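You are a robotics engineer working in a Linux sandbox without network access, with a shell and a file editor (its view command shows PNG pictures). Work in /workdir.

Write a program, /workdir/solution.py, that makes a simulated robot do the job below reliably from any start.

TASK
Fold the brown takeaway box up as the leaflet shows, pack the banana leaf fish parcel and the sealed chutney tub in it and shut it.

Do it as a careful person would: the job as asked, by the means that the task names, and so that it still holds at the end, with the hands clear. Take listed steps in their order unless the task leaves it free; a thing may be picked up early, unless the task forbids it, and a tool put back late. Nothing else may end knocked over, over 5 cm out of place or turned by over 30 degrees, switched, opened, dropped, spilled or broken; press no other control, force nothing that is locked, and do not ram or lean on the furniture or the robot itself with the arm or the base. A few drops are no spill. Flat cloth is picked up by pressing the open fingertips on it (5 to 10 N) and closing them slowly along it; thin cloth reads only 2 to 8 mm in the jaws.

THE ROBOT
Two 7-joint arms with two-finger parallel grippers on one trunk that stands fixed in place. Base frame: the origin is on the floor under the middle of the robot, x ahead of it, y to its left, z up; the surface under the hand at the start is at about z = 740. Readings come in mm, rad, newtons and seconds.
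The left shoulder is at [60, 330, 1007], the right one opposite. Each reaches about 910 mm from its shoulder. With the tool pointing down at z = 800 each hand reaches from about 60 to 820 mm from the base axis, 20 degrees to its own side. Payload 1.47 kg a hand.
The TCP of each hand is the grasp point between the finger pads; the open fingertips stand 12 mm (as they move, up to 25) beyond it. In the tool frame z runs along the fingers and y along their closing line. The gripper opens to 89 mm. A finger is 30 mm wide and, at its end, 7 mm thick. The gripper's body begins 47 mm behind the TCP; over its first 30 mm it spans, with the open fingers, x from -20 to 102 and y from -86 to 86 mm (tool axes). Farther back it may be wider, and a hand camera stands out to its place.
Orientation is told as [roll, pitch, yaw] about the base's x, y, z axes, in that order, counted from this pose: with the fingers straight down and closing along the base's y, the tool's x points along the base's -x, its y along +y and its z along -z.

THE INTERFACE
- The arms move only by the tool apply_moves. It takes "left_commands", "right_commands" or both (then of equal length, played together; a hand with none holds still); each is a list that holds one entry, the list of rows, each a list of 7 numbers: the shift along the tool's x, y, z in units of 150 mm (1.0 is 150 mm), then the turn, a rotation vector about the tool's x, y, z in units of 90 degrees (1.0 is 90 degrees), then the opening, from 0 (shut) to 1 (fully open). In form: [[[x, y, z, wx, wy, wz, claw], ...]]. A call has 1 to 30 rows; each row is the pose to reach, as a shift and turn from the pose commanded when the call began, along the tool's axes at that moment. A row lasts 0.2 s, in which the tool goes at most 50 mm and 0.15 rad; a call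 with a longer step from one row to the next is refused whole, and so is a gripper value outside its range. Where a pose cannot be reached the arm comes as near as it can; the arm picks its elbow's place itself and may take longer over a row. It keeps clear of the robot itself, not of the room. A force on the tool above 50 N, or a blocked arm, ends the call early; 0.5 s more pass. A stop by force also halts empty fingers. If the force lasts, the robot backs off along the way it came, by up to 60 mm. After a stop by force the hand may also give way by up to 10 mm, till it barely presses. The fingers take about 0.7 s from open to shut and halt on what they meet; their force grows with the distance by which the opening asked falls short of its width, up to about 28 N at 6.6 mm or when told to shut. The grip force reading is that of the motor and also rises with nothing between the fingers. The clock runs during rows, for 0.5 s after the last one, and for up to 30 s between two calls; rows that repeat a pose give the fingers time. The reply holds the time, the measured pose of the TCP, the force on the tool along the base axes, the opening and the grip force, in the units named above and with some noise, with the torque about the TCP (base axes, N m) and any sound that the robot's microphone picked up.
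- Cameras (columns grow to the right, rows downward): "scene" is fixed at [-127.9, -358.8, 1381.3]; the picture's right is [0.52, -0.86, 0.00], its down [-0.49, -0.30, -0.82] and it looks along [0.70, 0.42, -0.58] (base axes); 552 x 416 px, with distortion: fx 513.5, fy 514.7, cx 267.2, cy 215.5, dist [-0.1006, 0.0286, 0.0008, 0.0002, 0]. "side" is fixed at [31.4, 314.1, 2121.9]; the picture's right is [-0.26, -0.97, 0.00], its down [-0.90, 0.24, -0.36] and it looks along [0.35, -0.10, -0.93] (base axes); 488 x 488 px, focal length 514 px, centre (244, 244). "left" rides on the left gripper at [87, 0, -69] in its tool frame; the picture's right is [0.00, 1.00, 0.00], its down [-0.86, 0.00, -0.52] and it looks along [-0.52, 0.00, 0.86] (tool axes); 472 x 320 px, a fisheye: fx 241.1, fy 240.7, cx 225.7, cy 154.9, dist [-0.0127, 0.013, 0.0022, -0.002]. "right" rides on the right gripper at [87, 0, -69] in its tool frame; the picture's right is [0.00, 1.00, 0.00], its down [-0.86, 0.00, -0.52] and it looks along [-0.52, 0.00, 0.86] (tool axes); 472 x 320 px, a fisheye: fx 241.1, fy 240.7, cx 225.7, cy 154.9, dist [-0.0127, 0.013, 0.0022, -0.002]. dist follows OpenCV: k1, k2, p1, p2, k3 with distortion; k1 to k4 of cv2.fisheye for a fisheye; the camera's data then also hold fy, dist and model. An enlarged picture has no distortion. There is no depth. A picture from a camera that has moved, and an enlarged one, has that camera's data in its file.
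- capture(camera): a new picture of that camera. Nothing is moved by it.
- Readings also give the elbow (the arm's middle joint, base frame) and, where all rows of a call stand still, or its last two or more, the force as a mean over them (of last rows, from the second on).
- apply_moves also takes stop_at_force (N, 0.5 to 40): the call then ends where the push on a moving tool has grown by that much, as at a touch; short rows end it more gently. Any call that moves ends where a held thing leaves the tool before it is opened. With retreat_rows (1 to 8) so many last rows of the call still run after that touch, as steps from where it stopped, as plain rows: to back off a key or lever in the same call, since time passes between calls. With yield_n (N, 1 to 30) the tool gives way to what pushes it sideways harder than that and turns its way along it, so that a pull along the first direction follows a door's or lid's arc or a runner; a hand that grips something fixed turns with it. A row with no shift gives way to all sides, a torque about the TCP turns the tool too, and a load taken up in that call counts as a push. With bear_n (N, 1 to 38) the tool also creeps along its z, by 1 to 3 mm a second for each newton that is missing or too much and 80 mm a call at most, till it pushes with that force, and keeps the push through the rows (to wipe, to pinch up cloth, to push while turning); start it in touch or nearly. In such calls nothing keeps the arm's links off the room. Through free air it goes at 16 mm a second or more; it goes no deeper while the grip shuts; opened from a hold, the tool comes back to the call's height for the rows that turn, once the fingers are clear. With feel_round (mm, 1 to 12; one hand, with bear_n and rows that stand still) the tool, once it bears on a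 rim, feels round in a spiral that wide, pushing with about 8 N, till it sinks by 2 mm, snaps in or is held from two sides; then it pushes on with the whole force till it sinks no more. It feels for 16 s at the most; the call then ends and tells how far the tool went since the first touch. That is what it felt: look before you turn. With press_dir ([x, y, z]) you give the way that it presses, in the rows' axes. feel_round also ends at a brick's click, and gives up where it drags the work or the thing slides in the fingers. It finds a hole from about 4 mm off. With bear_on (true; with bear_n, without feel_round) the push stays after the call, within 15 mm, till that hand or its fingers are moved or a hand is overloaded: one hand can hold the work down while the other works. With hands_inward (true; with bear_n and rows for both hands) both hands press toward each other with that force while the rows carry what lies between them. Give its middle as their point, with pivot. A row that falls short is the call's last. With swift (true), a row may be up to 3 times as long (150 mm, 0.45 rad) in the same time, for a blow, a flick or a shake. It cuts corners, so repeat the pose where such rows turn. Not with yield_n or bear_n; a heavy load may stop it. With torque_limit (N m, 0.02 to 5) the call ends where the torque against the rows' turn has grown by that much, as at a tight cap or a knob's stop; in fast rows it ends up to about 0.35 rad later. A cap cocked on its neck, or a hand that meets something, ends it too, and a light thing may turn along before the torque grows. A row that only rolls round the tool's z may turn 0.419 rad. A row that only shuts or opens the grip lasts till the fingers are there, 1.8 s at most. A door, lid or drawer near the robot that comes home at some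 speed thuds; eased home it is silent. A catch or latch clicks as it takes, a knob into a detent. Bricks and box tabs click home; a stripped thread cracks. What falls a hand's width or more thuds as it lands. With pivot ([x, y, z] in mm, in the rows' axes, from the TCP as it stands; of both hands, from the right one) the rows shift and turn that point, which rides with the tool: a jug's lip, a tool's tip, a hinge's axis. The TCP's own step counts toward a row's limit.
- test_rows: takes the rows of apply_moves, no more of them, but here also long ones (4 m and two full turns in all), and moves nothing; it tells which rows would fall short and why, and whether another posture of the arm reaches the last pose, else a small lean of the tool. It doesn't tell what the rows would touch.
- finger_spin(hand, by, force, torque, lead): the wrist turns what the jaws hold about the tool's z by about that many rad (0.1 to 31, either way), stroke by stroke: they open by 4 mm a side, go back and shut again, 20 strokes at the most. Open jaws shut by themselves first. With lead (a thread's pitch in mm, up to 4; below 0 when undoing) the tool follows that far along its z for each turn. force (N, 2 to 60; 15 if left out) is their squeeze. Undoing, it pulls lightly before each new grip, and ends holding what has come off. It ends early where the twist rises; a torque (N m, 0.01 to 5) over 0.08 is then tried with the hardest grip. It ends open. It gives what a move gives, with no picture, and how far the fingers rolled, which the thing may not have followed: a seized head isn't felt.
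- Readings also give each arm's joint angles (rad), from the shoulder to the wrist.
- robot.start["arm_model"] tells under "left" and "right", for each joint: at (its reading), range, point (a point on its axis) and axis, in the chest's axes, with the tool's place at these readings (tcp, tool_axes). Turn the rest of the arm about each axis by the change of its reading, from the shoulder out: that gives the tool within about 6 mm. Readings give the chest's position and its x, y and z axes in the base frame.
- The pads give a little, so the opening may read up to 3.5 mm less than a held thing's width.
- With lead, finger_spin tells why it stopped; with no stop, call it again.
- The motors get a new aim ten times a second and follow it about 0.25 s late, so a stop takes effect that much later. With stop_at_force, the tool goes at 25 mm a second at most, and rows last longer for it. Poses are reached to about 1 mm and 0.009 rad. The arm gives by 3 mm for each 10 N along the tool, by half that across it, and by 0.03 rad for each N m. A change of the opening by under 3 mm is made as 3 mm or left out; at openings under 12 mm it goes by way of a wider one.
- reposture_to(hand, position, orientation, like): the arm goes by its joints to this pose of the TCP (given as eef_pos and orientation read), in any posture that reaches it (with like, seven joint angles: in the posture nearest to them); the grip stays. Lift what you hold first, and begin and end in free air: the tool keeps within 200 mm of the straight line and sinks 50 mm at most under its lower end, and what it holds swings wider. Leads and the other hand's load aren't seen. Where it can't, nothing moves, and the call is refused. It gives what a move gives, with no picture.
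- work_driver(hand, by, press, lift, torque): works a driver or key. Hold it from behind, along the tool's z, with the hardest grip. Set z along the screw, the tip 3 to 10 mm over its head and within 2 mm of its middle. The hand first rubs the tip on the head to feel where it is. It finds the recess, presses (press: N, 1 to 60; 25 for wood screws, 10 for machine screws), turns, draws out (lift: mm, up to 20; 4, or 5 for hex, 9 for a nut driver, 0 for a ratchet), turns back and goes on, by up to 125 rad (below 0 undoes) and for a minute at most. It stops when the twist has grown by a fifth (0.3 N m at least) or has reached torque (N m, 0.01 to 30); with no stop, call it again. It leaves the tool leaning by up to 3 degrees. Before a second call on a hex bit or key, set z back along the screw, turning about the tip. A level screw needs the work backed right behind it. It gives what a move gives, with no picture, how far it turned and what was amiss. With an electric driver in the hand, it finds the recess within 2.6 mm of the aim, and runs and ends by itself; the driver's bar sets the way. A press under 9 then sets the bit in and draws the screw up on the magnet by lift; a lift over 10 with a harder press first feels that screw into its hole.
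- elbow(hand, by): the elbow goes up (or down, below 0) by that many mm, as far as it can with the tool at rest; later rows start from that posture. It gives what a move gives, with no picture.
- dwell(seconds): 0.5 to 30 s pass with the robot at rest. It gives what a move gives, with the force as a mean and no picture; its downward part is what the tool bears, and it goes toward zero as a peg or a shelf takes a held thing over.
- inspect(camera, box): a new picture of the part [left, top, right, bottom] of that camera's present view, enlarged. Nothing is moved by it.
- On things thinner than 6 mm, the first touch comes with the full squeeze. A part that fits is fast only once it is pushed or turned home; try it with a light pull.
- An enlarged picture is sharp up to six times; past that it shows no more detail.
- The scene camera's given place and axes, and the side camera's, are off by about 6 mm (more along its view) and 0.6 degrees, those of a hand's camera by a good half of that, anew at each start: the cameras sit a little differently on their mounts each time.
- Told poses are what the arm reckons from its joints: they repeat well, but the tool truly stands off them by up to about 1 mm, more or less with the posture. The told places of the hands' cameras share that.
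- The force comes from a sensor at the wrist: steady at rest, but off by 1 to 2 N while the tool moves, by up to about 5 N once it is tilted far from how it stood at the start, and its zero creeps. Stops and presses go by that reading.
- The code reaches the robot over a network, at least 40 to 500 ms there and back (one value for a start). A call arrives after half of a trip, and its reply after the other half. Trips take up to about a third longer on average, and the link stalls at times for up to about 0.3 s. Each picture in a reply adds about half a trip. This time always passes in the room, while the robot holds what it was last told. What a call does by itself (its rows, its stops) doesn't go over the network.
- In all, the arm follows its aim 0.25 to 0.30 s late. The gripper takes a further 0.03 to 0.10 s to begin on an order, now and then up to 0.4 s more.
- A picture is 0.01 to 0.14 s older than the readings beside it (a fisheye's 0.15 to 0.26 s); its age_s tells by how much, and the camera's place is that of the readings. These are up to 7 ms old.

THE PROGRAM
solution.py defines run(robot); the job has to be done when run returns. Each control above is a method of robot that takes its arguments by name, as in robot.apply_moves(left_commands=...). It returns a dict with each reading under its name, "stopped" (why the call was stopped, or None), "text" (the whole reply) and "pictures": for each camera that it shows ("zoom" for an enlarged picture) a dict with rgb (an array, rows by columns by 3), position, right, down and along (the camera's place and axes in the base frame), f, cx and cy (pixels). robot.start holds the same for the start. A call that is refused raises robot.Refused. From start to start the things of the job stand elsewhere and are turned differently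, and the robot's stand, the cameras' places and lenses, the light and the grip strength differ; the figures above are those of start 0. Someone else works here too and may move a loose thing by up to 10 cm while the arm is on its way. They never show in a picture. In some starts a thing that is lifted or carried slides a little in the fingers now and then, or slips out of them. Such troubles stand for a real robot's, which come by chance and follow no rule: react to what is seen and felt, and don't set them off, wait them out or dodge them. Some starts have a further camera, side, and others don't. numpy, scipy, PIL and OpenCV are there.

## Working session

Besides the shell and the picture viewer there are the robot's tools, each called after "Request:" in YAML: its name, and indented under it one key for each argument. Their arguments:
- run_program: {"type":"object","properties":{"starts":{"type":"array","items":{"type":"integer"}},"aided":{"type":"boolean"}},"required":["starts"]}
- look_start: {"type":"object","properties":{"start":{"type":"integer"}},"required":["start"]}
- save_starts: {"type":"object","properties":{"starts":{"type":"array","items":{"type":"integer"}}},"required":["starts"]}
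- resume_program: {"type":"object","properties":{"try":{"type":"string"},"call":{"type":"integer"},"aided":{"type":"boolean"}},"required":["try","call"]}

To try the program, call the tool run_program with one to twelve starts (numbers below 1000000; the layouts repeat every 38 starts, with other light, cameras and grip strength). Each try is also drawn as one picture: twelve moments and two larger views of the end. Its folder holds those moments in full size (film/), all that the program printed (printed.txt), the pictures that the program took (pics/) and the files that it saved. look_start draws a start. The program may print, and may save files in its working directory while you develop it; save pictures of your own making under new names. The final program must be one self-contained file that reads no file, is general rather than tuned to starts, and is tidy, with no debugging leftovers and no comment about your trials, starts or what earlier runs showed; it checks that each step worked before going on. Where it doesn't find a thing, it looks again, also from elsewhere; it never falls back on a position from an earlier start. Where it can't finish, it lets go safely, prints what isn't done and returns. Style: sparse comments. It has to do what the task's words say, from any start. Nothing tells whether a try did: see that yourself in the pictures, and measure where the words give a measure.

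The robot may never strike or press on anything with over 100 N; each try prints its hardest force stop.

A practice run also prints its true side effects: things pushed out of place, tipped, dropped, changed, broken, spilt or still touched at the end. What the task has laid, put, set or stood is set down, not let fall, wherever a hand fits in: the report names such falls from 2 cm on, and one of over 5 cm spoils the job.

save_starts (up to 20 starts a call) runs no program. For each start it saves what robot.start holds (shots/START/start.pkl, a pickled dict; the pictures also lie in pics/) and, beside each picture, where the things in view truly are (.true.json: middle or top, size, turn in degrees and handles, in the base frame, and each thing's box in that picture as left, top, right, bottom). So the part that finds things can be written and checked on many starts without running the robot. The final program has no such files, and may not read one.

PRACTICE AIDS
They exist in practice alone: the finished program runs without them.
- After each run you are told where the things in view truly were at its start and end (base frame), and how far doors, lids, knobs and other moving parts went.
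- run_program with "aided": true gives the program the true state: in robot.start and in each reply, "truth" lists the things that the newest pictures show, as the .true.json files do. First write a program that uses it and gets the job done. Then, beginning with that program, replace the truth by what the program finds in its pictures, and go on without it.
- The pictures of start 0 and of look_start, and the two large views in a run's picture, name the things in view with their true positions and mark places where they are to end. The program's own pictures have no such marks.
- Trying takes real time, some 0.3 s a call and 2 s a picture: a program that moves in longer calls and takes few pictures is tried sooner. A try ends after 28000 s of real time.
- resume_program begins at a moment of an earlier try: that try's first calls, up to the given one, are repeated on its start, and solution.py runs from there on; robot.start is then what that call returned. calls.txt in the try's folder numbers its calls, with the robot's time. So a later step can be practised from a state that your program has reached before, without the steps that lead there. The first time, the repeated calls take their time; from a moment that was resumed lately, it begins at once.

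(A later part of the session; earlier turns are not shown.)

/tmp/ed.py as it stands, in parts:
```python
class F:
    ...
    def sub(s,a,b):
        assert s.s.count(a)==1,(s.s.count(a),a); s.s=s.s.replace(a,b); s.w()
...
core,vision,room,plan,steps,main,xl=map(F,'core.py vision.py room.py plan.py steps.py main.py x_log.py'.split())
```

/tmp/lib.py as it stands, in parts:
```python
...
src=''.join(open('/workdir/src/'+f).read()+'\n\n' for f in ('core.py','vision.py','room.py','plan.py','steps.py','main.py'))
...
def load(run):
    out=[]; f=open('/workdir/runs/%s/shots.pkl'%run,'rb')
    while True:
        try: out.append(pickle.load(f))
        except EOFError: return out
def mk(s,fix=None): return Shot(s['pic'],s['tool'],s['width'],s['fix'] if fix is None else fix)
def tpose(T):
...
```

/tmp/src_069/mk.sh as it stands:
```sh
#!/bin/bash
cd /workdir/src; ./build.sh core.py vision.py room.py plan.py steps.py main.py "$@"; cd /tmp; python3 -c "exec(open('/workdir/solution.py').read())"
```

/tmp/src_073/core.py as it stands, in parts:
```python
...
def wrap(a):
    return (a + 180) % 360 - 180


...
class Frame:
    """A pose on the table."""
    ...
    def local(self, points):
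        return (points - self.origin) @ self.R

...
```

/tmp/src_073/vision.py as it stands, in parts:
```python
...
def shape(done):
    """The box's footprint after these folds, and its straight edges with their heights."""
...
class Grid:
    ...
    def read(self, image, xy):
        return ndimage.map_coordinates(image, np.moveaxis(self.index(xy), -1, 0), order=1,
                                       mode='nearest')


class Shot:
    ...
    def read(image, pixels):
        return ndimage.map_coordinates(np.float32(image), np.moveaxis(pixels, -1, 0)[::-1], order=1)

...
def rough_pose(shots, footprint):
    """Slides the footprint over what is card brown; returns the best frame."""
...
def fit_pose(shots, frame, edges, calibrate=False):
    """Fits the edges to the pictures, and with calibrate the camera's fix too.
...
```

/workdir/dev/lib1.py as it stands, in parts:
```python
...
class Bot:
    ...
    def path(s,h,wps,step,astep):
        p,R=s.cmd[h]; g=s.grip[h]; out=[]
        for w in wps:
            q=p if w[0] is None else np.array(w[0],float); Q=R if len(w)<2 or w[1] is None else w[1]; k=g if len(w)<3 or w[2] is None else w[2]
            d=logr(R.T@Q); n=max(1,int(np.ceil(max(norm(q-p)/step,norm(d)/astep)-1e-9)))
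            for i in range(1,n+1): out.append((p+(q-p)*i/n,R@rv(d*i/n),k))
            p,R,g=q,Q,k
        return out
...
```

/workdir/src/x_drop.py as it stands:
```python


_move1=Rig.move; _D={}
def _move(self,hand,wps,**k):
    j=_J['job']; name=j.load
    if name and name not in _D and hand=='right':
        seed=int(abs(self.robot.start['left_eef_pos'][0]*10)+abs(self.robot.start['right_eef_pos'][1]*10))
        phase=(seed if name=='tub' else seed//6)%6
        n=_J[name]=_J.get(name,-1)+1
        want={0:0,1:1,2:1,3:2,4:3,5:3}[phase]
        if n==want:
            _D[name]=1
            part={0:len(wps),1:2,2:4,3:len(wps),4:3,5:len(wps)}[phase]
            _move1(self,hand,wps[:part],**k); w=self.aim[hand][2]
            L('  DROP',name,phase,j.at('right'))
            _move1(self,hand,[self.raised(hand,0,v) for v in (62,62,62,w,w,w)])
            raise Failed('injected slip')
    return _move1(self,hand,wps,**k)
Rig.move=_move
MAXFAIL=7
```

```bash
cd /workdir; cat src/room.py src/plan.py src/main.py
```

```text
class Room:
    """Where the table's near edge is, and how far any spot is from the things around."""

    def __init__(self, shots, frame, footprint):
        grid = self.grid = Grid(4)
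        own = grid.distance(grid.fill(spread(frame.pose, footprint))) < 9
        plans = [shot.plan(grid) for shot in shots]
        self.edge = self.near_edge(plans, own)
        votes = count = leaf = 0
        for shot, (seen, *colours) in zip(shots, plans):
            offset = grid.points() - shot.position
            seen = seen & (norm(offset[..., :2], axis=2) < -1.7 * offset[..., 2])
            seen &= grid.x > self.edge + 12
            sharp = ((ndimage.gaussian_gradient_magnitude(shot.light, 1) > 0.035)
                     | (ndimage.gaussian_gradient_magnitude(shot.warmth, 1) > 0.022))
            sharp = (shot.read(sharp, shot.project(grid.points())) > 0.5) & seen & ~own
            votes, count = votes + seen * self.solid(sharp), count + seen
            leaf = leaf + seen * leaf_green(*colours)
        things = (votes >= 0.5 * count) & (grid.x > self.edge + 12) & ~own
        things = ndimage.binary_opening(things, iterations=2)
        leaf = ndimage.binary_opening(things & (leaf >= np.maximum(0.5 * count, 1)), iterations=2)
        tray = grid.distance(leaf) < 130 if leaf.any() else leaf
        things |= grid.x < 140
        self.any, self.tall = grid.distance(things), grid.distance(things & ~tray & (grid.x > 140))

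    def near_edge(self, plans, own):
        table = count = 0
        for seen, light, warmth, _ in plans:
            seen = seen & ~own & (np.abs(self.grid.y) < 400)
            pale = (light > -0.7) & (warmth < 0.2)
            table, count = table + (seen & pale).sum(axis=1), count + seen.sum(axis=1)
        share = (table + 0.5) / (count + 1)
        return self.grid.x[np.cumsum(share[:110] - 0.5).argmin(), 0] + 2

    def solid(self, sharp):
        labels, _ = ndimage.label(sharp, np.ones((3, 3)))
        sharp = sharp & (np.bincount(labels.ravel())[labels] > 12)
        grown = ndimage.binary_fill_holes(self.grid.distance(sharp) < 36)
        return self.grid.distance(grown) < -36


REACH = 705
OUTWARD = {'left': -90, 'right': 90}

# What a stage needs: the base's setback from the table's edge, the spots where a hand works
# (hand, X, Y, heading, lowest Z), and left and right spots with the gap between the arms.
STAGES = {
    'ears': (60, [(hand, -SIDE[hand] * x, y, OUTWARD[hand], z) for hand in SIDE
                  for x, y, z in ((171, 0, 0), (142, 95, 8), (125, 135, 8),
                                  (142, -95, 8), (125, -135, 8))],
             [((-62, 0), (60, -55), 78), ((-60, -55), (62, 0), 78)]),
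    'front': (90, [('right', 15, -216, 0, 0), ('right', 20, -200, 90), ('left', -35, 100, -90)],
              [((-35, 50), (15, -70), 73)]),
    'lid': (20, [('left', -158, 232, -90, 0), ('right', 158, 232, 90, 0),
                 ('left', -15, 364, 180, 0), ('right', 55, 232, 90), ('right', 15, -114, 0)],
            [((-15, 300), (25, 175), 68)]),
    'pack': (80, [('left', 0, 305, 180), ('right', 0, -180, 90), ('right', 125, 200, 90, 0)],
             [((0, 58), (0, -81), 73)]),
}


def spread(poses, points):
    """Box points in the base frame, for each of many poses."""
    x, y = np.array(points, float).T
    c, s = cos(poses[..., 2:]), sin(poses[..., 2:])
    return np.stack([poses[..., :1] + c * x - s * y, poses[..., 1:2] + s * x + c * y], -1)


def hand_slack(room, poses, hand, x, y, heading, z=20):
    """How many mm are to spare around an upright hand at this box point."""
    stalk = vec(sin(heading), -cos(heading))
    tip, camera = np.moveaxis(spread(poses, [(x, y), (x, y) + 95 * stalk]), -2, 0)
    out = norm(tip - shoulder(hand), axis=-1)
    wrist = wrist_angle(hand, tip, poses[..., 2] + 90 + heading)
    slack = [room.grid.read(room.tall, tip) - 60, room.grid.read(room.tall, camera) - 30,
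             REACH - out, out - 200, tip[..., 0] - 195, 1.8 * (169 - np.abs(wrist - 180))]
    if z < 20:
        slack.append(room.grid.read(room.any, tip) - 20)
    if z == 0:
        slack.append(tip[..., 0] - room.edge - 12)
    return np.min(slack, axis=0)


def arm_gap(poses, left, right):
    """The gap between the arms seen from above, below zero where they cross."""
    tips = np.moveaxis(spread(poses, [left, right]), -2, 0)
    gaps = []
    for hand, own, other in zip(SIDE, tips, tips[::-1]):
        arm, other = own - shoulder(hand), other - shoulder(hand)
        k = np.clip((arm * other).sum(axis=-1) / (arm * arm).sum(axis=-1), 0, 1)
        crossed = (k < 1) & (SIDE[hand] * wrap(bearing(other) - bearing(arm)) > 0)
        gaps.append(norm(other - k[..., None] * arm, axis=-1) * np.where(crossed, -1, 1))
    return np.minimum(*gaps)


def outline_slack(room, poses, footprint):
    points = np.vstack([np.linspace(a, b, int(norm(b - a) / 25) + 1, endpoint=False)
                        for a, b in zip(footprint, np.roll(footprint, -1, axis=0))])
    return room.grid.read(room.any, spread(poses, points)).min(axis=-1)


def first_fold(room, frame):
    """How to fold a side where the blank lies: sign, lifter, its Y, the holder's Y and heading."""
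    def merit(choice):
        sign, hand, y, off, turn = choice
        pose, hold = frame.pose[None], (-62 * sign, y + off)
        slack = [hand_slack(room, pose, OTHER[hand], *hold, turn - 90 * sign, 0)]
        for x, z in ((171, 0), (125, 40), (78, 25)):
            slack += [hand_slack(room, pose, hand, sign * x, y, 90 * sign, z),
                      arm_gap(pose, *((sign * x, y), hold)[::SIDE[hand]]) - 100]
        return min(np.min(slack), 30) - 0.1 * abs(y) - 0.3 * abs(off) - 0.1 * abs(turn)

    sign, hand, y, off, turn = max(product((1, -1), SIDE, (0, -30, 30, -60, 60), (0, -40, 40),
                                           (0, -45, 45)), key=merit)
    return sign, hand, y, y + off, turn - 90 * sign


def better_pose(room, frame, footprint, stage):
    """Where the box should go for this stage, or None if it will do where it is."""
    poses = np.stack(np.meshgrid(np.arange(260, 640, 10.), np.arange(-120, 260, 10.),
                                 np.arange(-114, -65, 4.)), -1).reshape(-1, 3)
    poses = np.vstack([frame.pose, poses])
    setback, spots, pairs = STAGES[stage]
    slack = np.min([outline_slack(room, poses, footprint), poses[:, 0] - room.edge - setback,
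                    outline_slack(room, (poses + frame.pose) / 2, footprint) + 35]
                   + [hand_slack(room, poses, *spot) for spot in spots]
                   + [arm_gap(poses, left, right) - gap for left, right, gap in pairs], axis=0)
    merit = (np.minimum(slack, 18) - 0.5 * np.abs(wrap(poses[:, 2] + 90))
             - 0.02 * norm(poses[:, :2] - frame.pose[:2], axis=1) - 0.02 * np.abs(poses[:, 1] - 80))
    return None if merit[0] > merit.max() - 8 else poses[merit.argmax()]


def best_path(room, frame, footprint, goal, grips):
    """The grip and the poses by which to slide the box to the goal, around other things."""
    k = np.linspace(0, 1, 25)[:, None]
    line = frame.pose + k * vec(*(goal - frame.pose)[:2], wrap(goal[2] - frame.yaw))
    waves = sin(180 * k * (1, 2, 3)) / (1, 2, 3)
    rng, bend = np.random.default_rng(0), np.zeros((3, 3))
    for scale in (1, 1, 0.7, 0.5, 0.3, 0.2, 0.1):
        bends = bend + rng.normal(size=(150, 3, 3)) * (60, 60, 20) * scale
        bends[0] = bend
        paths = line + waves @ bends
        length = norm(np.diff(paths, axis=1) * (1, 1, 3), axis=2).sum(axis=1)
        box = np.minimum(outline_slack(room, paths, footprint), paths[..., 0] - room.edge - 10)
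        hands = np.array([hand_slack(room, paths, *grip) for grip in grips])
        cost = (length + (np.maximum(15 - box, 0) ** 2).sum(axis=1)
                + (np.maximum(20 - hands, 0) ** 2).sum(axis=2)
                + vec(*(40 * SIDE[grip[0]] * np.sign(grip[1]) for grip in grips))[:, None])
        grip, best = np.unravel_index(cost.argmin(), cost.shape)
        bend = bends[best]
    return grips[grip], paths[best]


SEARCH = [[(300, -200, 380, 0, 0), (480, -460, 380, 90, 0), (690, -220, 350, 180, 0)],
          [(330, -50, 380, 0, 0), (420, -280, 380, 90, 0), (650, -100, 330, 180, 0)],
          [(330, -400, 380, 0, 0), (560, -520, 330, 90, 0), (690, -380, 350, 180, 0)]]

# How each thing is found from afar and from close by, the fingertips' height on it, the
# opening that holds it gently, and the spots and headings that suit it in the box.
Thing = namedtuple('Thing', 'find close height grip spots headings')
THINGS = {'parcel': Thing(find_parcel, close_parcel, 9, 45, [(-36, 5)], (0, 180)),
          'tub': Thing(find_tub, close_tub, 16, 46,
                       [(45, 5), (-45, 5), *product((60, -60), (-22, 30))], (90,))}


class Job(Folder):
    def wrist(self, waypoint):
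        return wrist_angle('right', waypoint[0][:2], bearing((waypoint[1] @ DOWN)[:, 0]))

    def grasp(self, name, frame, z, width):
        """The waypoint over a thing, with the camera away from the box and the wrist free."""
        def merit(waypoint):
            outward = waypoint[1][:, 0] @ self.box.R[:, 0]
            return outward - max(0, abs(self.wrist(waypoint) - 180) - 155)

        if name == 'tub':
            frame = Frame(*frame.pose[:2], self.box.yaw + 90)
        return *max((frame.tip(0, 0, z, heading, 52) for heading in (0, 180)), key=merit)[:2], width

    def hover(self, name):
        """Finds the thing, brings the hand over it and makes sure that it is still there."""
        thing = THINGS[name]
        for spots in SEARCH:
            shots = []
            for spot in spots:
                self.go(right=view(*spot))
                shots.append(self.shot('right'))
            far = thing.find(shots, Grid(2, (self.room.edge + 15, 850), (-620, 320)))
            if far:
                self.go(right=self.grasp(name, far, 75, 80))
                near = thing.close(self.shot('right'), far.origin)
                if near and norm(near.origin - far.origin) < 22:
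                    return Frame(*(2 * near.pose[:2] + far.pose[:2]) / 3, near.yaw)
        raise Failed('it is not to be seen')

    def pick(self, name):
        thing, frame, rig = THINGS[name], self.hover(name), self.rig
        rig.travel('right', self.grasp(name, frame, 62, 80))
        rig.move('right', [self.grasp(name, frame, thing.height, 80)] * 2, step=3, stop_at_force=5)
        rig.move('right', [rig.raised('right', 0, w) for w in (60, 56, 56, *[thing.grip] * 4)])
        self.load = name
        rig.move('right', [rig.raised('right', z) for z in (2, 6, 13, 22, 31, 38, 42)])
        expect(self.holding(), 'it is not in the jaws')

    def holding(self):
        return self.load and self.rig.last['right_grip_force'] > 3

    def set_down(self):
        """Lowers the load till it rests, then lets go."""
        p, R, width = self.rig.aim['right']
        for z, step in ((30, 4), (4, 1.25)):
            goal = vec(*p[:2], min(p[2], TABLE + z + tip_length(52))), R, width
            if self.rig.play({'right': [goal]}, step, stop_at_force=3.5):
                break
        self.load = None
        self.rig.move('right', [self.rig.raised('right', z, 66) for z in (0, 0, 0, 10, 80)],
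                      step=20)

    def packed(self, name):
        """A frame on the thing if the last look shows it in the box."""
        frame = THINGS[name].find(self.shots, around(self.box.origin, 130))
        inside = frame and (np.abs(self.box.local(frame.origin)[:2]) < (76, 56)).all()
        return frame if inside else None

    def pack(self, name):
        def over(x, y, z):
            return *self.tip(x, y, thing.height + z, heading, 52)[:2], thing.grip

        def gap(spot):
            beside = np.abs(parcel.local(self.box.world((*spot, 0)))[:2]) - (26, 50)
            return min(norm(np.maximum(beside, 0)), 42)

        if self.packed(name):
            return
        thing, rig, parcel = THINGS[name], self.rig, self.packed('parcel')
        x, y = max(thing.spots, key=gap) if parcel else thing.spots[0]
        self.pick(name)
        now = self.wrist(rig.aim['right'])
        heading = min(thing.headings, key=lambda h: abs(self.wrist(self.tip(0, 0, 0, h)) - now))
        # It is carried low, and lifted over the wall at the last.
        low = [over(175, -10, 42)] if self.at('right')[0] > 160 else []
        for goal in [*low, over(175 if low else x, -10, 72), over(x, y, 72)]:
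            rig.move('right', rig.route('right', goal)[:-1], step=18, turn=0.1)
            expect(self.holding(), 'it slipped out')
        self.set_down()
        self.look()
        expect(self.packed(name), 'it is not in its place')

    def back_off(self):
        """Lets go of whatever is held and lifts both hands, the pinning one last."""
        if self.holding():
            self.set_down()
        self.load = None
        for hand in sorted(SIDE, key=lambda hand: hand == self.holder):
            if hand == self.holder:
                self.unhold()
            width = self.rig.width(hand)
            width = 0 if width < 1 else min(width + 20, JAWS)
            self.rig.play({hand: [self.rig.raised(hand, z, width) for z in (0, 0, 0, 70)]}, 15)

    def attempt(self, name, stage, work):
        for again in range(3):
            try:
                if again or self.box is None:
                    self.look()
                if stage:
                    self.arrange(stage)
                work()
                return True
            except (Failed, self.robot.Refused) as trouble:
                print(f'{name}: {trouble}')
                with suppress(Failed, self.robot.Refused):
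                    self.back_off()
        return False

    def steps(self):
        return [('first side', None, self.first_side),
                ('second side', 'ears', self.second_side),
                ('left ears', 'ears', lambda: self.ears('left')),
                ('right ears', 'ears', lambda: self.ears('right')),
                ('front roll', 'front', self.roll_front),
                ('front wall', 'front', self.front_wall),
                ('back wall', 'lid', self.back_wall),
                ('flap', None, self.flap),
                ('left wing', None, lambda: self.wing('left')),
                ('right wing', None, lambda: self.wing('right')),
                ('base down', None, self.base_down),
                ('parcel', 'pack', lambda: self.pack('parcel')),
                ('tub', 'pack', lambda: self.pack('tub')),
                ('lid', None, self.lid)]


def run(robot):
    job = Job(robot)
    steps = job.steps()
    while steps and job.attempt(*steps[0]):
        steps.pop(0)
    with suppress(Failed, robot.Refused):
        job.go()
    if steps:
        print('Not done:', ', '.join(name for name, *_ in steps))
```

```bash
cd /workdir; cat src/steps.py
```

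```text
PARKS = {'left': (280, 400, -90), 'right': (280, -420, 90)}
SURVEY = [(300, 200, 460, 0, 10), (500, 200, 460, 0, 10), (330, -60, 460, 0, 10),
          (600, 80, 430, 180, 5), (480, 250, 430, 270, 10)]
HIGH = 300


def view(x, y, z, yaw, back):
    """The waypoint that puts a hand's camera here, leaning back toward the vertical."""
    R = rot_z(yaw) @ rot([0, np.radians(back), 0]) @ DOWN
    return vec(x, y, TABLE + z) - R @ (87, 0, -69), R, JAWS


def park(hand):
    x, y, yaw = PARKS[hand]
    return vec(x, y, TABLE + HIGH + 24), rot_z(yaw) @ DOWN, 0


def expect(condition, trouble):
    if not condition:
        raise Failed(trouble)


class Bench:
    """Knows the box and the room, and holds, carries and looks at the box."""

    def __init__(self, robot):
        self.robot, self.rig = robot, Rig(robot)
        self.fix = {hand: np.zeros(6) for hand in SIDE}
        self.box = self.room = self.shots = self.holder = self.load = None
        self.done = set()

    def tip(self, *spot, **how):
        return self.box.tip(*spot, **how)

    def at(self, hand):
        return self.box.local(self.rig.fingertip(hand))

    def force(self, hand):
        return self.rig.force(hand) @ self.box.R

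    def pushing(self, waypoint, force, give):
        """Aims past the waypoint by what the arm yields under this force on the finger."""
        return waypoint[0] - give @ self.box.R @ force, *waypoint[1:]

    def shot(self, hand):
        picture = self.robot.capture(camera=hand)['pictures'][hand]
        p, R = self.rig.pose(hand)
        return Shot(picture, (p + self.rig.bias[hand], R), self.rig.width(hand), self.fix[hand])

    def go(self, **goals):
        """Takes the hands over everything to their goals; a hand without one is parked."""
        rig = self.rig
        routes = {hand: rig.route(hand, goals.get(hand, park(hand)), HIGH - 10) for hand in SIDE}
        try:
            rig.move_both({hand: route[:-2] for hand, route in routes.items()}, step=48)
        except OutOfReach:
            expect(min(rig.fingertip(hand)[2] for hand in SIDE) > TABLE + 150, 'an arm is stuck')
            for hand in SIDE:
                rig.posture(hand, routes[hand][-3])
        for hand in SIDE:
            out, twist = rig.elbow_out(hand), abs(rig.last[hand + '_joint angles'][2])
            if (len(goals) == 2 and (out < -15 or twist > 0.6) or hand in goals and out > 150
                    or twist > 1.1):
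                with suppress(self.robot.Refused):
                    rig.posture(hand, routes[hand][-3])
        rig.move_both({hand: route[-2:] for hand, route in routes.items()}, step=48)

    def get_ready(self):
        for hand in SIDE:
            low = park(hand)[0][2] - self.rig.aim[hand][0][2]
            self.rig.move(hand, [self.rig.raised(hand, max(low, 0))])
            self.rig.posture(hand, park(hand))

    def match(self, shots, calibrate=False):
        footprint, edges = shape(self.done)
        for fresh in (False, True)[self.box is None:]:
            start = rough_pose(shots, footprint) if fresh else self.box
            frame, support = fit_pose(shots, start, edges, calibrate)
            if support >= 19:
                self.box, self.shots = frame, shots
                return True
        return False

    def survey(self):
        shots = []
        for spot in SURVEY:
            self.go(left=view(*spot))
            shots.append(self.shot('left'))
        expect(self.match(shots, calibrate=self.room is None), 'the box is not to be found')
        self.fix['left'] = shots[0].fix
        self.room = Room(shots, self.box, shape(self.done)[0])

    def look(self):
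        if self.box is None:
            self.get_ready()
            return self.survey()
        on_lid = 'back wall' in self.done and 'base down' not in self.done
        for sign in (-1, 1):
            out = self.box.world((25 * sign, 190 if on_lid else 75, 0))[:2] - shoulder('left')
            spot = shoulder('left') + out * min(1, 625 / norm(out))
            yaw = self.box.yaw + 90 + 90 * sign
            if abs(wrist_angle('left', spot, yaw) - 180) < 150:
                self.go(left=view(*spot, 310, yaw, 15))
                if self.match([self.shot('left')]):
                    return None
        return self.survey()

    def card_along(self, start, end):
        """Whether the last look shows unbroken card from one box point to the other."""
        votes = 0
        for shot in self.shots:
            pixels = shot.project(self.box.world(np.linspace(start, end, 12)))
            # Shade makes card and table warmer alike.
            tan = shot.read(shot.warmth + 0.22 * shot.light, pixels)
            tan = tan[shot.read(shot.clear, pixels) > 0.99]
            if len(tan) > 8:
                votes += 1 if tan.min() > max(0.13, tan.max() - 0.12) else -1
        return votes > 0

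    def touch_down(self, hand, x, y, heading):
        """Feels for the bare table and levels the hand on it."""
        for low in (-2, -3.5, -5):
            self.rig.move(hand, [self.tip(x, y, z, heading) for z in (6, 3, 1.5, 0, -1, low, low)])
            expect(self.at(hand)[2] < 5, 'something lies beside the card')
            if self.force(hand)[2] > 1.5:
                return self.rig.level(hand)
        raise Failed('there is no table beside the card')

    def hold(self, hand, x, y, heading, brace=(0, 0), force=34, tilt=0):
        """Pins the card to the table, already leaning against the push that is to come."""
        rig, top = self.rig, CARD + 6 * abs(sin(tilt))
        rig.move(hand, [self.tip(x, y, top + z, heading, tilt=tilt)
                        for z in (6, 3, 1, 0, -1, -1.5, -1.5)])
        expect(self.at(hand)[2] < top + 5, 'the card is not flat under the finger')
        self.holder = hand
        for goal in ((0, 0, 0.6 * force), (*brace, force)):
            give, (p, R, _) = rig.give(hand), rig.aim[hand]
            rest = p + give @ rig.force(hand), R, 0
            rig.move(hand, [self.pushing(rest, goal, give)] * 2, step=4)
        expect(self.force(hand)[2] > 0.6 * force, 'the card is not pinned')

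    def unhold(self):
        hand, self.holder = self.holder, None
        (aim, R, _), p = self.rig.aim[hand], self.rig.pose(hand)[0]
        self.rig.move(hand, [(q, R, 0) for q in ((aim + p) / 2, p + (0, 0, 1), p + (0, 0, 8))])

    def pinch(self, hand, waypoint):
        p, R, _ = waypoint
        self.go(**{hand: (p - 55 * R[:, 2], R, 40)})
        self.rig.move(hand, [(p, R, 40)], step=25)
        self.rig.move(hand, [waypoint] * 4)
        expect(1 < self.rig.width(hand) < 12, 'the wall is not in the jaws')

    def unpinch(self, hand):
        self.rig.move(hand, [self.rig.raised(hand, z, 34) for z in (0, 0, 0, 60)], step=25)

    def arrange(self, stage):
        """Slides the box, by a wall that stands, to where there is room for the stage."""
        for _ in range(3):
            footprint = shape(self.done)[0]
            goal = better_pose(self.room, self.box, footprint, stage)
            if goal is None:
                return
            if 'front wall' in self.done:
                grips = [(hand, 0, -83, OUTWARD[hand]) for hand in SIDE]
            else:
                grips = [(hand, 99 * sign, 0, heading) for hand in SIDE for heading in (0, 180)
                         for name, sign in (('right', 1), ('left', -1))
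                         if name + ' side' in self.done]
            (hand, x, y, heading), path = best_path(self.room, self.box, footprint, goal, grips)
            self.pinch(hand, self.tip(x, y, 20, heading))
            if not self.rig.play({hand: [Frame(*pose).tip(x, y, 20, heading) for pose in path]},
                                 step=20, turn=0.07):
                self.box = Frame(*goal)
            self.unpinch(hand)
            self.look()


class Folder(Bench):
    """The folds. Card springs back, so each crease is bent well over and held for a while."""

    def confirm(self, fold, *vacated):
        """Counts the fold as done unless a look finds card along lines that it should vacate."""
        self.done.add(fold)
        self.look()
        if any(self.card_along(*line) for line in vacated):
            self.done.remove(fold)
            raise Failed('the fold has not stayed')

    def bend(self, hand, hinge, heading, length, end, seconds):
        """Cranks a flat panel up by its edge, with the narrow side of the shut fingers."""
        hinge, out = vec(*hinge), vec(sin(heading), -cos(heading))
        self.touch_down(hand, *(hinge + out * (length + 22)), heading)
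        give, offset = self.rig.give(hand), 0

        def edge(angle, radius):
            reach = radius * cos(angle) + CARD / 2 * sin(angle) + 16 + offset
            return self.tip(*(hinge + out * reach),
                            radius * sin(angle) + CARD / 2 * (1 - cos(angle)), heading)

        def arc(angle, short, inward=0, bear=0):
            lift = interp(angle, [0, 12, 90], [0, 5.5, 4.5])
            force = (*(out * (inward * cos(angle) + lift * sin(angle))),
                     inward * sin(angle) - lift * cos(angle) + bear)
            return self.pushing(edge(angle, length - short), force, give)

        self.rig.move(hand, [arc(0, 0, inward, 3) for inward in (0, 18, 18)], step=3)
        if self.force(hand)[:2] @ out > 8:
            offset = max((self.at(hand)[:2] - hinge) @ out - length - 16, -3)
            self.rig.move(hand, [arc(a, interp(a, [0, 45, 70], [0, 1, 6]),
                                     interp(a, [42, 65, 85], [18, 8, 0]))
                                 for a in (0, 3, *range(6, 51, 4), 55, 60, 65, 70, 78, 78)]
                          + [edge(a, length + 9) for a in (75, 75, 45, 10)])
        # Now that the panel stands off the table, the finger gets well under its edge.
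        self.rig.move(hand, [arc(a, 7) for a in (*np.arange(end, 32, -9)[::-1], end)], step=12)
        self.rig.wait(seconds)
        bent = self.force(hand)
        self.rig.move(hand, [edge(end - back, length - 7) for back in (20, 40, 65, 75)])
        self.rig.move(hand, [self.rig.raised(hand, 60)])
        expect(norm(bent - self.force(hand)) > 1.2, 'the panel slipped off the finger')

    def fold_panel(self, hand, hinge, heading, length, pin, end, seconds=8):
        out = vec(sin(heading), -cos(heading))
        self.go(**{hand: self.tip(*(hinge + out * (length + 22)), 70, heading),
                   OTHER[hand]: self.tip(*pin[:2], 70, pin[2])})
        self.hold(OTHER[hand], *pin, brace=-5 * out)
        self.bend(hand, hinge, heading, length, end, seconds)
        self.unhold()

    def confirm_side(self, sign):
        self.confirm('right side' if sign > 0 else 'left side',
                     [(sign * 104, 0, 0), (sign * 132, 0, 0)])

    def first_side(self):
        sign, hand, y, pin_y, heading = first_fold(self.room, self.box)
        self.fold_panel(hand, (99 * sign, y), 90 * sign, 50, (-62 * sign, pin_y, heading), 149)
        self.confirm_side(sign)

    def second_side(self):
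        hand = 'left' if 'right side' in self.done else 'right'
        sign = -SIDE[hand]
        self.fold_panel(hand, (99 * sign, 0), 90 * sign, 50, (-62 * sign, 0, -90 * sign), 149)
        self.confirm_side(sign)

    def ears(self, hand):
        sign, heading = -SIDE[hand], OUTWARD[hand]

        def face(end, angle, depth=1.5, z=17):
            normal = vec(cos(angle), sin(angle))
            radius = interp(angle, [-25, -20, 50, 110], [30, 44, 44, 37])
            x, y = (radius * vec(-sin(angle), cos(angle)) + normal * (CARD / 2 - depth)
                    + (16, 9) * np.clip(4 * normal, -1, 1))
            return self.tip(sign * (99 + x), end * (83.2 + y), z, heading)

        self.go(**{hand: face(-1, -25, -14, 80),
                   OTHER[hand]: self.tip(-62 * sign, 0, 70, -heading)})
        self.hold(OTHER[hand], -62 * sign, 0, -heading, force=28)
        for end in (-1, 1):
            # The finger rises as it pushes, which keeps the ear's corner off the base.
            self.rig.move(hand, [face(end, -25, -14, z) for z in (80, 8)]
                          + [face(end, a, z=interp(a, [0, 70], [8, 17]))
                             for a in (*range(-20, 148, 10), 148, 148)], step=25)
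            expect(norm(self.force(hand)) < 8, 'an ear is caught')
            self.rig.wait(8)
            self.rig.move(hand, [face(end, a) for a in (133, 118, 100, 90, 80)]
                          + [face(end, 80, -4), face(end, 80, -6, 80)])
        # The ears have pulled the side outward a little.
        self.rig.move(hand, [self.tip(sign * x, 0, z, heading) for x, z in (
            (142, 80), (142, 30), (120, 30), *[(112, 30)] * 8, (130, 30))], step=25)
        self.unhold()
        self.confirm(hand + ' ears', *([(sign * 101, end * 95, 35), (sign * 106, end * 130, 35)]
                                       for end in (-1, 1)))

    def hold_base(self, right):
        self.go(left=self.tip(-35, 50, 80, -90, tilt=-15), right=right)
        self.hold('left', -35, 50, -90, force=26, tilt=-15)

    def roll_front(self):
        """Raises the front wall by the blank's end and rolls that end over into the box."""
        def end(angle, short, drop=0):
            r = 104.4 - short
            return self.tip(15, -86.6 - r * cos(angle) - CARD / 2 * sin(angle) + offset,
                            max(0.3 * drop, r * sin(angle) - drop), 0)

        def over(wall, top, x=15):
            a = wall + top
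            y = -86.6 - 50 * cos(wall) - 46 * cos(a) - CARD / 2 * sin(a)
            return self.tip(x, y + offset + interp(a, [175, 205], [0, 24]),
                            50 * sin(wall) + 46 * sin(a) + CARD / 2 * (1 - cos(a)), 0)

        move = partial(self.rig.move, 'right')
        self.hold_base(self.tip(15, -216, 80, 0))
        self.touch_down('right', 15, -216, 0)
        move([self.tip(15, -198.5, -0.6, 0)] * 2, step=4)
        untouched, offset = self.force('right')[1] < -4, -15.5
        if untouched:
            # A light first lift sets the crease, so that the finger can get under the edge.
            offset = self.at('right')[1] + 191
            move([end(a, 8 - a / 6) for a in (1, 2.5, 4, 6, 9, 12, 15)])
            offset += np.clip(6.5 + self.force('right')[1], 0, 1.5)
            move([end(a, 6.5 - a / 15) for a in range(15, 31, 3)])
            self.rig.wait(4)
            move([end(a, 3) for a in (24, 18, 12)] + [self.tip(15, -216, z, 0) for z in (16, 3)])
        move([end(a, interp(a, [8, 20, 33, 48, 70], [3, 6, 11, 14, 15]), 10)
              for a in (7, 7, 10, 13, 16, 20, 24, 28, 33, 38, 43, 48, 55, 62, 70)], step=8)
        for part in ([(58, 50), (72, 48), (88, 46)], [(90, 60), (90, 75)], [(90, 90), (90, 102)],
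                     [(90, 114), (90, 126)], [(90, 136), (90, 145)]):
            move([over(*angles) for angles in part], step=7)
            expect(norm(self.force('right')) < 22, 'the inner wall is caught')
        self.rig.wait(6)
        bent = self.force('right')
        move([over(86, 116), over(80, 90, 25), over(65, 70, 45), self.tip(60, -95, 105, 0)])
        expect(norm(bent - self.force('right')) > 1 or not untouched, 'the wall slipped off')
        self.unhold()
        self.confirm('front roll', [(0, -125, 0), (0, -185, 0)])

    def front_wall(self):
        """Squeezes the inner wall against the outer one and presses its tabs into their slots."""
        def jaws(y, z, width, tilt, order=None):
            p, R, _ = self.tip(20, y + width / 2 * cos(tilt), z + width / 2 * sin(tilt), 90,
                               width, tilt)
            return p, R, width if order is None else order

        def squeeze(waypoints, turn):
            # The wall may seem to leave the jaws as it folds.
            if self.rig.play({'right': waypoints}, 4, turn):
                self.rig.play({'right': waypoints[-1:]}, 4, turn)
            expect(norm(self.force('right')) < 30, 'the inner wall is caught')

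        move, width = partial(self.rig.move, 'right'), partial(self.rig.width, 'right')
        self.hold_base(jaws(-132, 96, 86, 26))
        move([jaws(-132, 26, 86, 26)])
        move([jaws(-112, 32, 86, 27)]
             + [jaws(-89, 40, w, 28) for w in (86, 86, *range(80, 47, -4), 48, 48)], step=10)
        for part in ([(-89, 34, 48, 20), (-89, 26, 47, 14)],
                     [(-88.5, 20, 43, 9), (-88, 14, 35, 2)]):
            squeeze([jaws(*spot) for spot in part], 0.05)
        # Leaning outward as they shut, the pads lift the tabs along over the base.
        for opening in (30, 22, 20, 20):
            squeeze([jaws(-91, 9, opening, -7)] * 3, 0.05)
            for tilt in (-7, -4, -1, 2, 4):
                squeeze([jaws(-88 + min(tilt, 0) / 2, 9, width(), tilt, 0)] * 4, 0.03)
            squeeze([jaws(-88, 9, width(), 0, 0)] * 4, 0.03)
            down = width() < 10.5
            if down:
                break
        move([self.tip(20, -83, z, 90, 88) for z in (12,) * 5 + (90,)])
        expect(down, 'the inner wall is not down')
        move([self.tip(20, -80, z, 90) for z in (70, 70, 58)])
        move([self.tip(20, -80, z, 90) for z in (53, 50, 50, 46, 46, 42, 42, 42)], step=2)
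        move([self.tip(20, -80, 70, 90)])
        expect(self.rig.clicks >= 2, 'the tabs have not clicked home')
        self.unhold()
        self.confirm('front wall')

    def back_wall(self):
        """Pins the back wall and swings the box up to it, which leaves the box on its lid."""
        def front(angle, force=10, gap=0):
            # The hand leans to the right, out of the other arm's way.
            lean, radius = interp(angle, [0, 60], [0, 22]), 174.7 + gap - 1.5 * sin(2 * angle)
            touch = self.tip(15, 70.6 - radius * cos(angle) + 28 * sin(angle),
                             CARD / 2 + radius * sin(angle) + 28 * cos(angle) + 6 * sin(lean),
                             0, lean=lean)
            return self.pushing(touch, force * vec(0, -cos(angle), sin(angle)),
                                self.rig.give('right'))

        move = partial(self.rig.move, 'right')
        self.go(left=self.tip(10, 122, 70, -90, tilt=-30), right=self.tip(15, -114, 80, 0))
        self.hold('left', 10, 122, -90, force=30, tilt=-30)
        move([front(0, 0, 10)] * 2, step=25)
        move([front(0)] * 2, step=4)
        move([front(a) for a in range(2, 45, 3)], turn=0.05)
        move([front(a) for a in range(48, 89, 4)], turn=0.05)
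        self.rig.wait(8)
        bent = self.force('right')
        move([front(a) for a in range(84, 39, -4)] + [front(38, 0), front(38, 0, 20)], turn=0.05)
        expect(norm(bent - self.force('right')) > 2, 'the box slipped off the finger')
        self.unhold()
        self.confirm('back wall')

    def flap(self):
        # Left half bent, the flap later presses on the front wall and keeps the lid shut.
        self.fold_panel('left', (-15, 299.3), 180, 41.2, (25, 175, 90), 103, 4)
        self.confirm('flap')

    def wing(self, hand):
        sign = -SIDE[hand]
        self.fold_panel(hand, (94.4 * sign, 232), 90 * sign, 41.8, (-55 * sign, 232, -90 * sign),
                        155)
        self.confirm(hand + ' wing', [(sign * 99, 180, 0), (sign * 127, 180, 0)])

    def base_down(self):
        """Tips the box back onto its base, by the front wall."""
        def wall(angle):
            return self.tip(15, 86.6 - 169.6 * cos(angle) + 20 * sin(angle),
                            169.6 * sin(angle) + 20 * cos(angle), 90, tilt=-angle)

        self.pinch('right', wall(36))
        self.rig.move('right', [wall(a) for a in range(32, 3, -4)], step=10)
        self.rig.play({'right': [wall(-3)]}, 3, stop_at_force=4)
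        self.unpinch('right')
        self.confirm('base down')

    def lid(self):
        """The left hand swings the lid over and pins the box; the right one tucks the flap in."""
        def stop(y, z):
            return self.tip(0, y, z, 90, tilt=15)

        def rim(angle):
            return self.tip(0, 102.6 + 212 * cos(angle) + CARD / 2 * sin(angle),
                            212 * sin(angle) - 18, 180)

        def top(angle, radius=140, lean=0):
            y = 86.6 - radius * sin(angle) + CARD / 2 * cos(angle)
            z = 50 + radius * cos(angle) + CARD / 2 * (1 + sin(angle))
            return self.tip(0, y + 16 * cos(lean), z - 16 * sin(lean), 180, tilt=-lean)

        def flat(angle, force=14):
            # Laid flat across the hinge, the fingertip both sets the lid's angle and pins the box.
            return self.pushing(top(angle, 27, 90 - angle), (0, 0, force), self.rig.give('left'))

        move = self.rig.move
        self.go(left=self.tip(0, 302, 185, 180), right=stop(-110, 90))
        move('right', [stop(-100, 30), stop(-95.5, 30)], step=25)
        move('left', [self.tip(0, 302, 92, 180), *map(rim, range(31, 92, 5)),
                      *map(top, range(4, 41, 4))], step=25)
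        move('right', [stop(-135, 58), stop(-135, 90)], step=20)
        move('left', [top(44), top(48), top(52, 110, 5), top(56, 80, 10), top(60, 50, 16),
                      top(64, 27, 21)], step=12)
        for further in (0, 3, 6):
            move('left', [top(64, 27, 21), flat(69, 4), flat(69), flat(69)], step=3)
            expect(6 < self.force('left')[2] < 28, 'the hinge is not under the finger')
            # The finger goes the way of the flap's edge, so that nothing has to slide.
            move('right', [stop(-68 - 42 * cos(a), 100 - 42 * sin(a)) for a in range(10, 71, 10)]
                 + [stop(further - 77, 59)] * 2, step=4)
            expect(norm(self.force('right')) < 15, 'the flap is caught')
            move('left', [flat(79, 17)] * 3, turn=0.025)
            move('right', [stop(-110, 58), self.tip(70, -140, 95, 90)], step=20)
            move('left', [flat(86), flat(86), flat(84, 0), top(70, 27, 6)], step=3, turn=0.025)
            move('left', [self.tip(0, y, 100, 180) for y in (70, -20)], step=20)
            caught = self.rig.play({'left': [self.tip(0, -20, 53, 180)] * 2}, 3, stop_at_force=9)
            if not caught or self.at('left')[2] < 58:
                break
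            move('left', [self.tip(0, y, 100, 180) for y in (-20, 70)] + [top(55, 27, 21)], step=20)
        else:
            raise Failed('the flap does not go in')
        self.rig.wait(8)
        move('left', [self.rig.raised('left', 15)], step=3)
        self.confirm('lid')
        x, y, _ = self.box.world((-220, -20, 0))
        self.go(left=view(x, y, 230, self.box.yaw, -12))
        self.shots = [self.shot('left')]
        if self.card_along((95, -55, 63), (95, -15, 63)):
            self.done.remove('lid')
            raise Failed('it has sprung open')
```

```bash
cd /workdir; cat /tmp/v10.py | head -60; cat /tmp/lib.py | head -50; cat /tmp/ed.py; ls runs | tail -5
```

```text
import sys
_src=open('/tmp/lib.py').read().replace("exec(src)","src=src.replace('(step < 0.7)','(step < TOP)').replace('(96, 194, 96, 272, 43)','(WX, WY, WX, 272, 43)'); exec(src)")
exec(_src)
import glob
from multiprocessing import Pool
VAR=eval(sys.argv[1])
def stage(d):
    for k in ('lid','base down','right wing','left wing','flap','back wall','front wall','front roll'):
        if k in d: return k
    return 'early'
def one(run):
    global TOP,WX,WY
    out=[]
    for i,s in enumerate(load(run)):
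        if s['hand']!='left' or not s['where'].startswith('look') or s['box'] is None: continue
        T=s['T']; t=tpose(T); k=stage(s['done'])
        if run[:3]<'070' and k not in ('early','front roll','front wall','lid'): continue
        if k in ('right wing','left wing','flap','back wall') and t is not None:
            l=T.get('brown takeaway box lid')
            t=vec(*(vec(*l['centre'][:2])-218*rot_z(t[2])[:2,1]),t[2]) if l else None
        sh=mk(s); row=[]
        for TOP,WX,WY in VAR:
            f,sup=fit_pose([sh],Frame(*s['box']),shape(s['done'])[1])
            e=[np.nan]*3 if t is None else [*Frame(*t).local(f.origin)[:2],wrap(f.yaw-t[2])]
            row.append([sup,*e])
        out.append((k,run,i,row))
    return out
runs=[r.split('/')[-1] for r in sorted(glob.glob('/workdir/runs/0[67]*_*')) if os.path.exists(r+'/shots.pkl') and r.split('/')[-1][:3]>='062' and r.split('/')[-1][:3] not in ('070','071')]
with Pool(4) as p: R=sum(p.map(one,runs),[])
pickle.dump(R,open('/tmp/R.pkl','wb'))
for k in ('early','front roll','front wall','back wall','flap','left wing','right wing','base down','lid'):
    A=np.array([r[3] for r in R if r[0]==k]); print(k,len(A))
    for v,var in enumerate(VAR):
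        print('  ',var,'sup',np.sort(A[:,v,0])[:4].round(),np.median(A[:,v,0]).round(),'mean',np.nanmean(A[:,v,1:],0),'max',np.nanmax(np.abs(A[:,v,1:]),0))
import pickle, sys, numpy as np, cv2, os
src=''.join(open('/workdir/src/'+f).read()+'\n\n' for f in ('core.py','vision.py','room.py','plan.py','steps.py','main.py'))
exec(src)
np.set_printoptions(precision=1,suppress=True,linewidth=200)
def load(run):
    out=[]; f=open('/workdir/runs/%s/shots.pkl'%run,'rb')
    while True:
        try: out.append(pickle.load(f))
        except EOFError: return out
def mk(s,fix=None): return Shot(s['pic'],s['tool'],s['width'],s['fix'] if fix is None else fix)
def tpose(T):
    b=T.get('brown takeaway box')
    if not b: return None
    yaw=b['yaw']
    for n,k in (('lid',0),('back wall',0),('front wall',180)):
        n='brown takeaway box '+n
        if n in T:
            a=T[n]['axis']; y=np.degrees(np.arctan2(a[1],a[0]))+k; yaw=yaw+wrap(y-yaw); break
    return vec(*b['centre'][:2],yaw)
def draw(shot,frame,edges,k=3,col=(255,0,0),im=None):
    if im is None: im=cv2.resize(shot.camera['rgb'],None,fx=k,fy=k,interpolation=cv2.INTER_CUBIC)
    for a,b,z in edges:
        d=(b-a)/norm(b-a); outside=(frame.local(shot.position)-a)@(d[1],-d[0],0)>0
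        run=np.linspace(a,b,12)+(0,0,0 if outside else z)
        for p in shot.project(frame.world(run)): cv2.circle(im,tuple(np.int32((p+.5)*k)),1,col,-1)
    return im
def save(n,im): cv2.imwrite(n,im[...,::-1])
class F:
    def __init__(s,n): s.n='/workdir/src/'+n; s.s=open(s.n).read()
    def sub(s,a,b):
        assert s.s.count(a)==1,(s.s.count(a),a); s.s=s.s.replace(a,b); s.w()
    def between(s,a,b,new):
        i=s.s.index(a); j=s.s.index(b,i) if b else len(s.s); s.s=s.s[:i]+new+s.s[j:]; s.w()
    def w(s): open(s.n,'w').write(s.s)
core,vision,room,plan,steps,main,xl=map(F,'core.py vision.py room.py plan.py steps.py main.py x_log.py'.split())
073_start3058
073_start3060
073_start3062
073_start3068
073_start3070
```

```bash
cd /workdir; cat > /tmp/v11.py <<'E'
import sys
_src=open('/tmp/lib.py').read().replace("exec(src)","src=src.replace('(step < 0.7)','(step < TOP)'); exec(src)")
exec(_src)
import glob
from multiprocessing import Pool
def one(run):
    global TOP
    S=[s for s in load(run) if s['where'].startswith('survey')][:5]
    t=tpose(S[-1]['T']) if S[-1]['T'] else None
    for s in S[::-1]:
        if t is None and s['T']: t=tpose(s['T'])
    row=[]
    for TOP in (0.7,1):
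        shots=[mk(s,np.zeros(6)) for s in S]
        fp,ed=shape(set())
        f,sup=fit_pose(shots,rough_pose(shots,fp),ed,True)
        e=[np.nan]*3 if t is None else [*Frame(*t).local(f.origin)[:2],wrap(f.yaw-t[2])]
        row.append([sup,*e,*shots[0].fix,*f.pose])
    return run,row
runs=[r.split('/')[-1] for r in sorted(glob.glob('/workdir/runs/0[67]*_*')) if os.path.exists(r+'/shots.pkl') and r.split('/')[-1][:3]>='062' and r.split('/')[-1][:3] not in ('070','071')]
with Pool(4) as p: R=p.map(one,runs)
A=np.array([r[1] for r in R]); print(A.shape)
for v in (0,1): print(np.sort(A[:,v,0])[:5],np.nanmean(A[:,v,1:4],0),np.nanstd(A[:,v,1:4],0),np.nanmax(np.abs(A[:,v,1:4]),0))
print(np.abs(A[:,0,4:]-A[:,1,4:]).max(0))
E
time python3 /tmp/v11.py
```

```text
(64, 2, 13)
[112.1 118.1 133.6 138.2 153.6] [-0.1  0.4 -0.1] [0.9 1.1 0.2] [3.  2.7 0.5]
[112.1 118.1 133.6 138.2 153.6] [-0.1  0.4 -0.1] [0.9 1.1 0.2] [3.  2.7 0.5]
[0. 0. 0. 0. 0. 0. 0. 0. 0.]
real	0m17.623s
user	0m33.333s
sys	0m1.399s
```

```bash
cd /workdir; python3 - <<'E'
exec(open('/tmp/ed.py').read())
vision.sub('(step < 0.7)','(step < 1)')
vision.sub('(96, 194, 96, 272, 43)','(93, 190, 93, 272, 43)')
E
cp -r src /tmp/src_074; src/mk.sh x_log.py x_drop.py; wc -l solution.py; cat src/lg.sh
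```

```text
1452 solution.py
#!/bin/bash
# lg.sh RUN_DIR [from-pattern] [to-pattern]
sed -n "/${2:-==}/,/${3:-ZZZ}/p" /workdir/runs/$1/log.txt | cut -c1-400 | sed 's/<[a-z_]*:[0-9]*//; s/  */ /g; s/\[ /[/g; s/ w0.0 g[0-9]*//g; s/\. / /g; s/\.\]/]/g'
```

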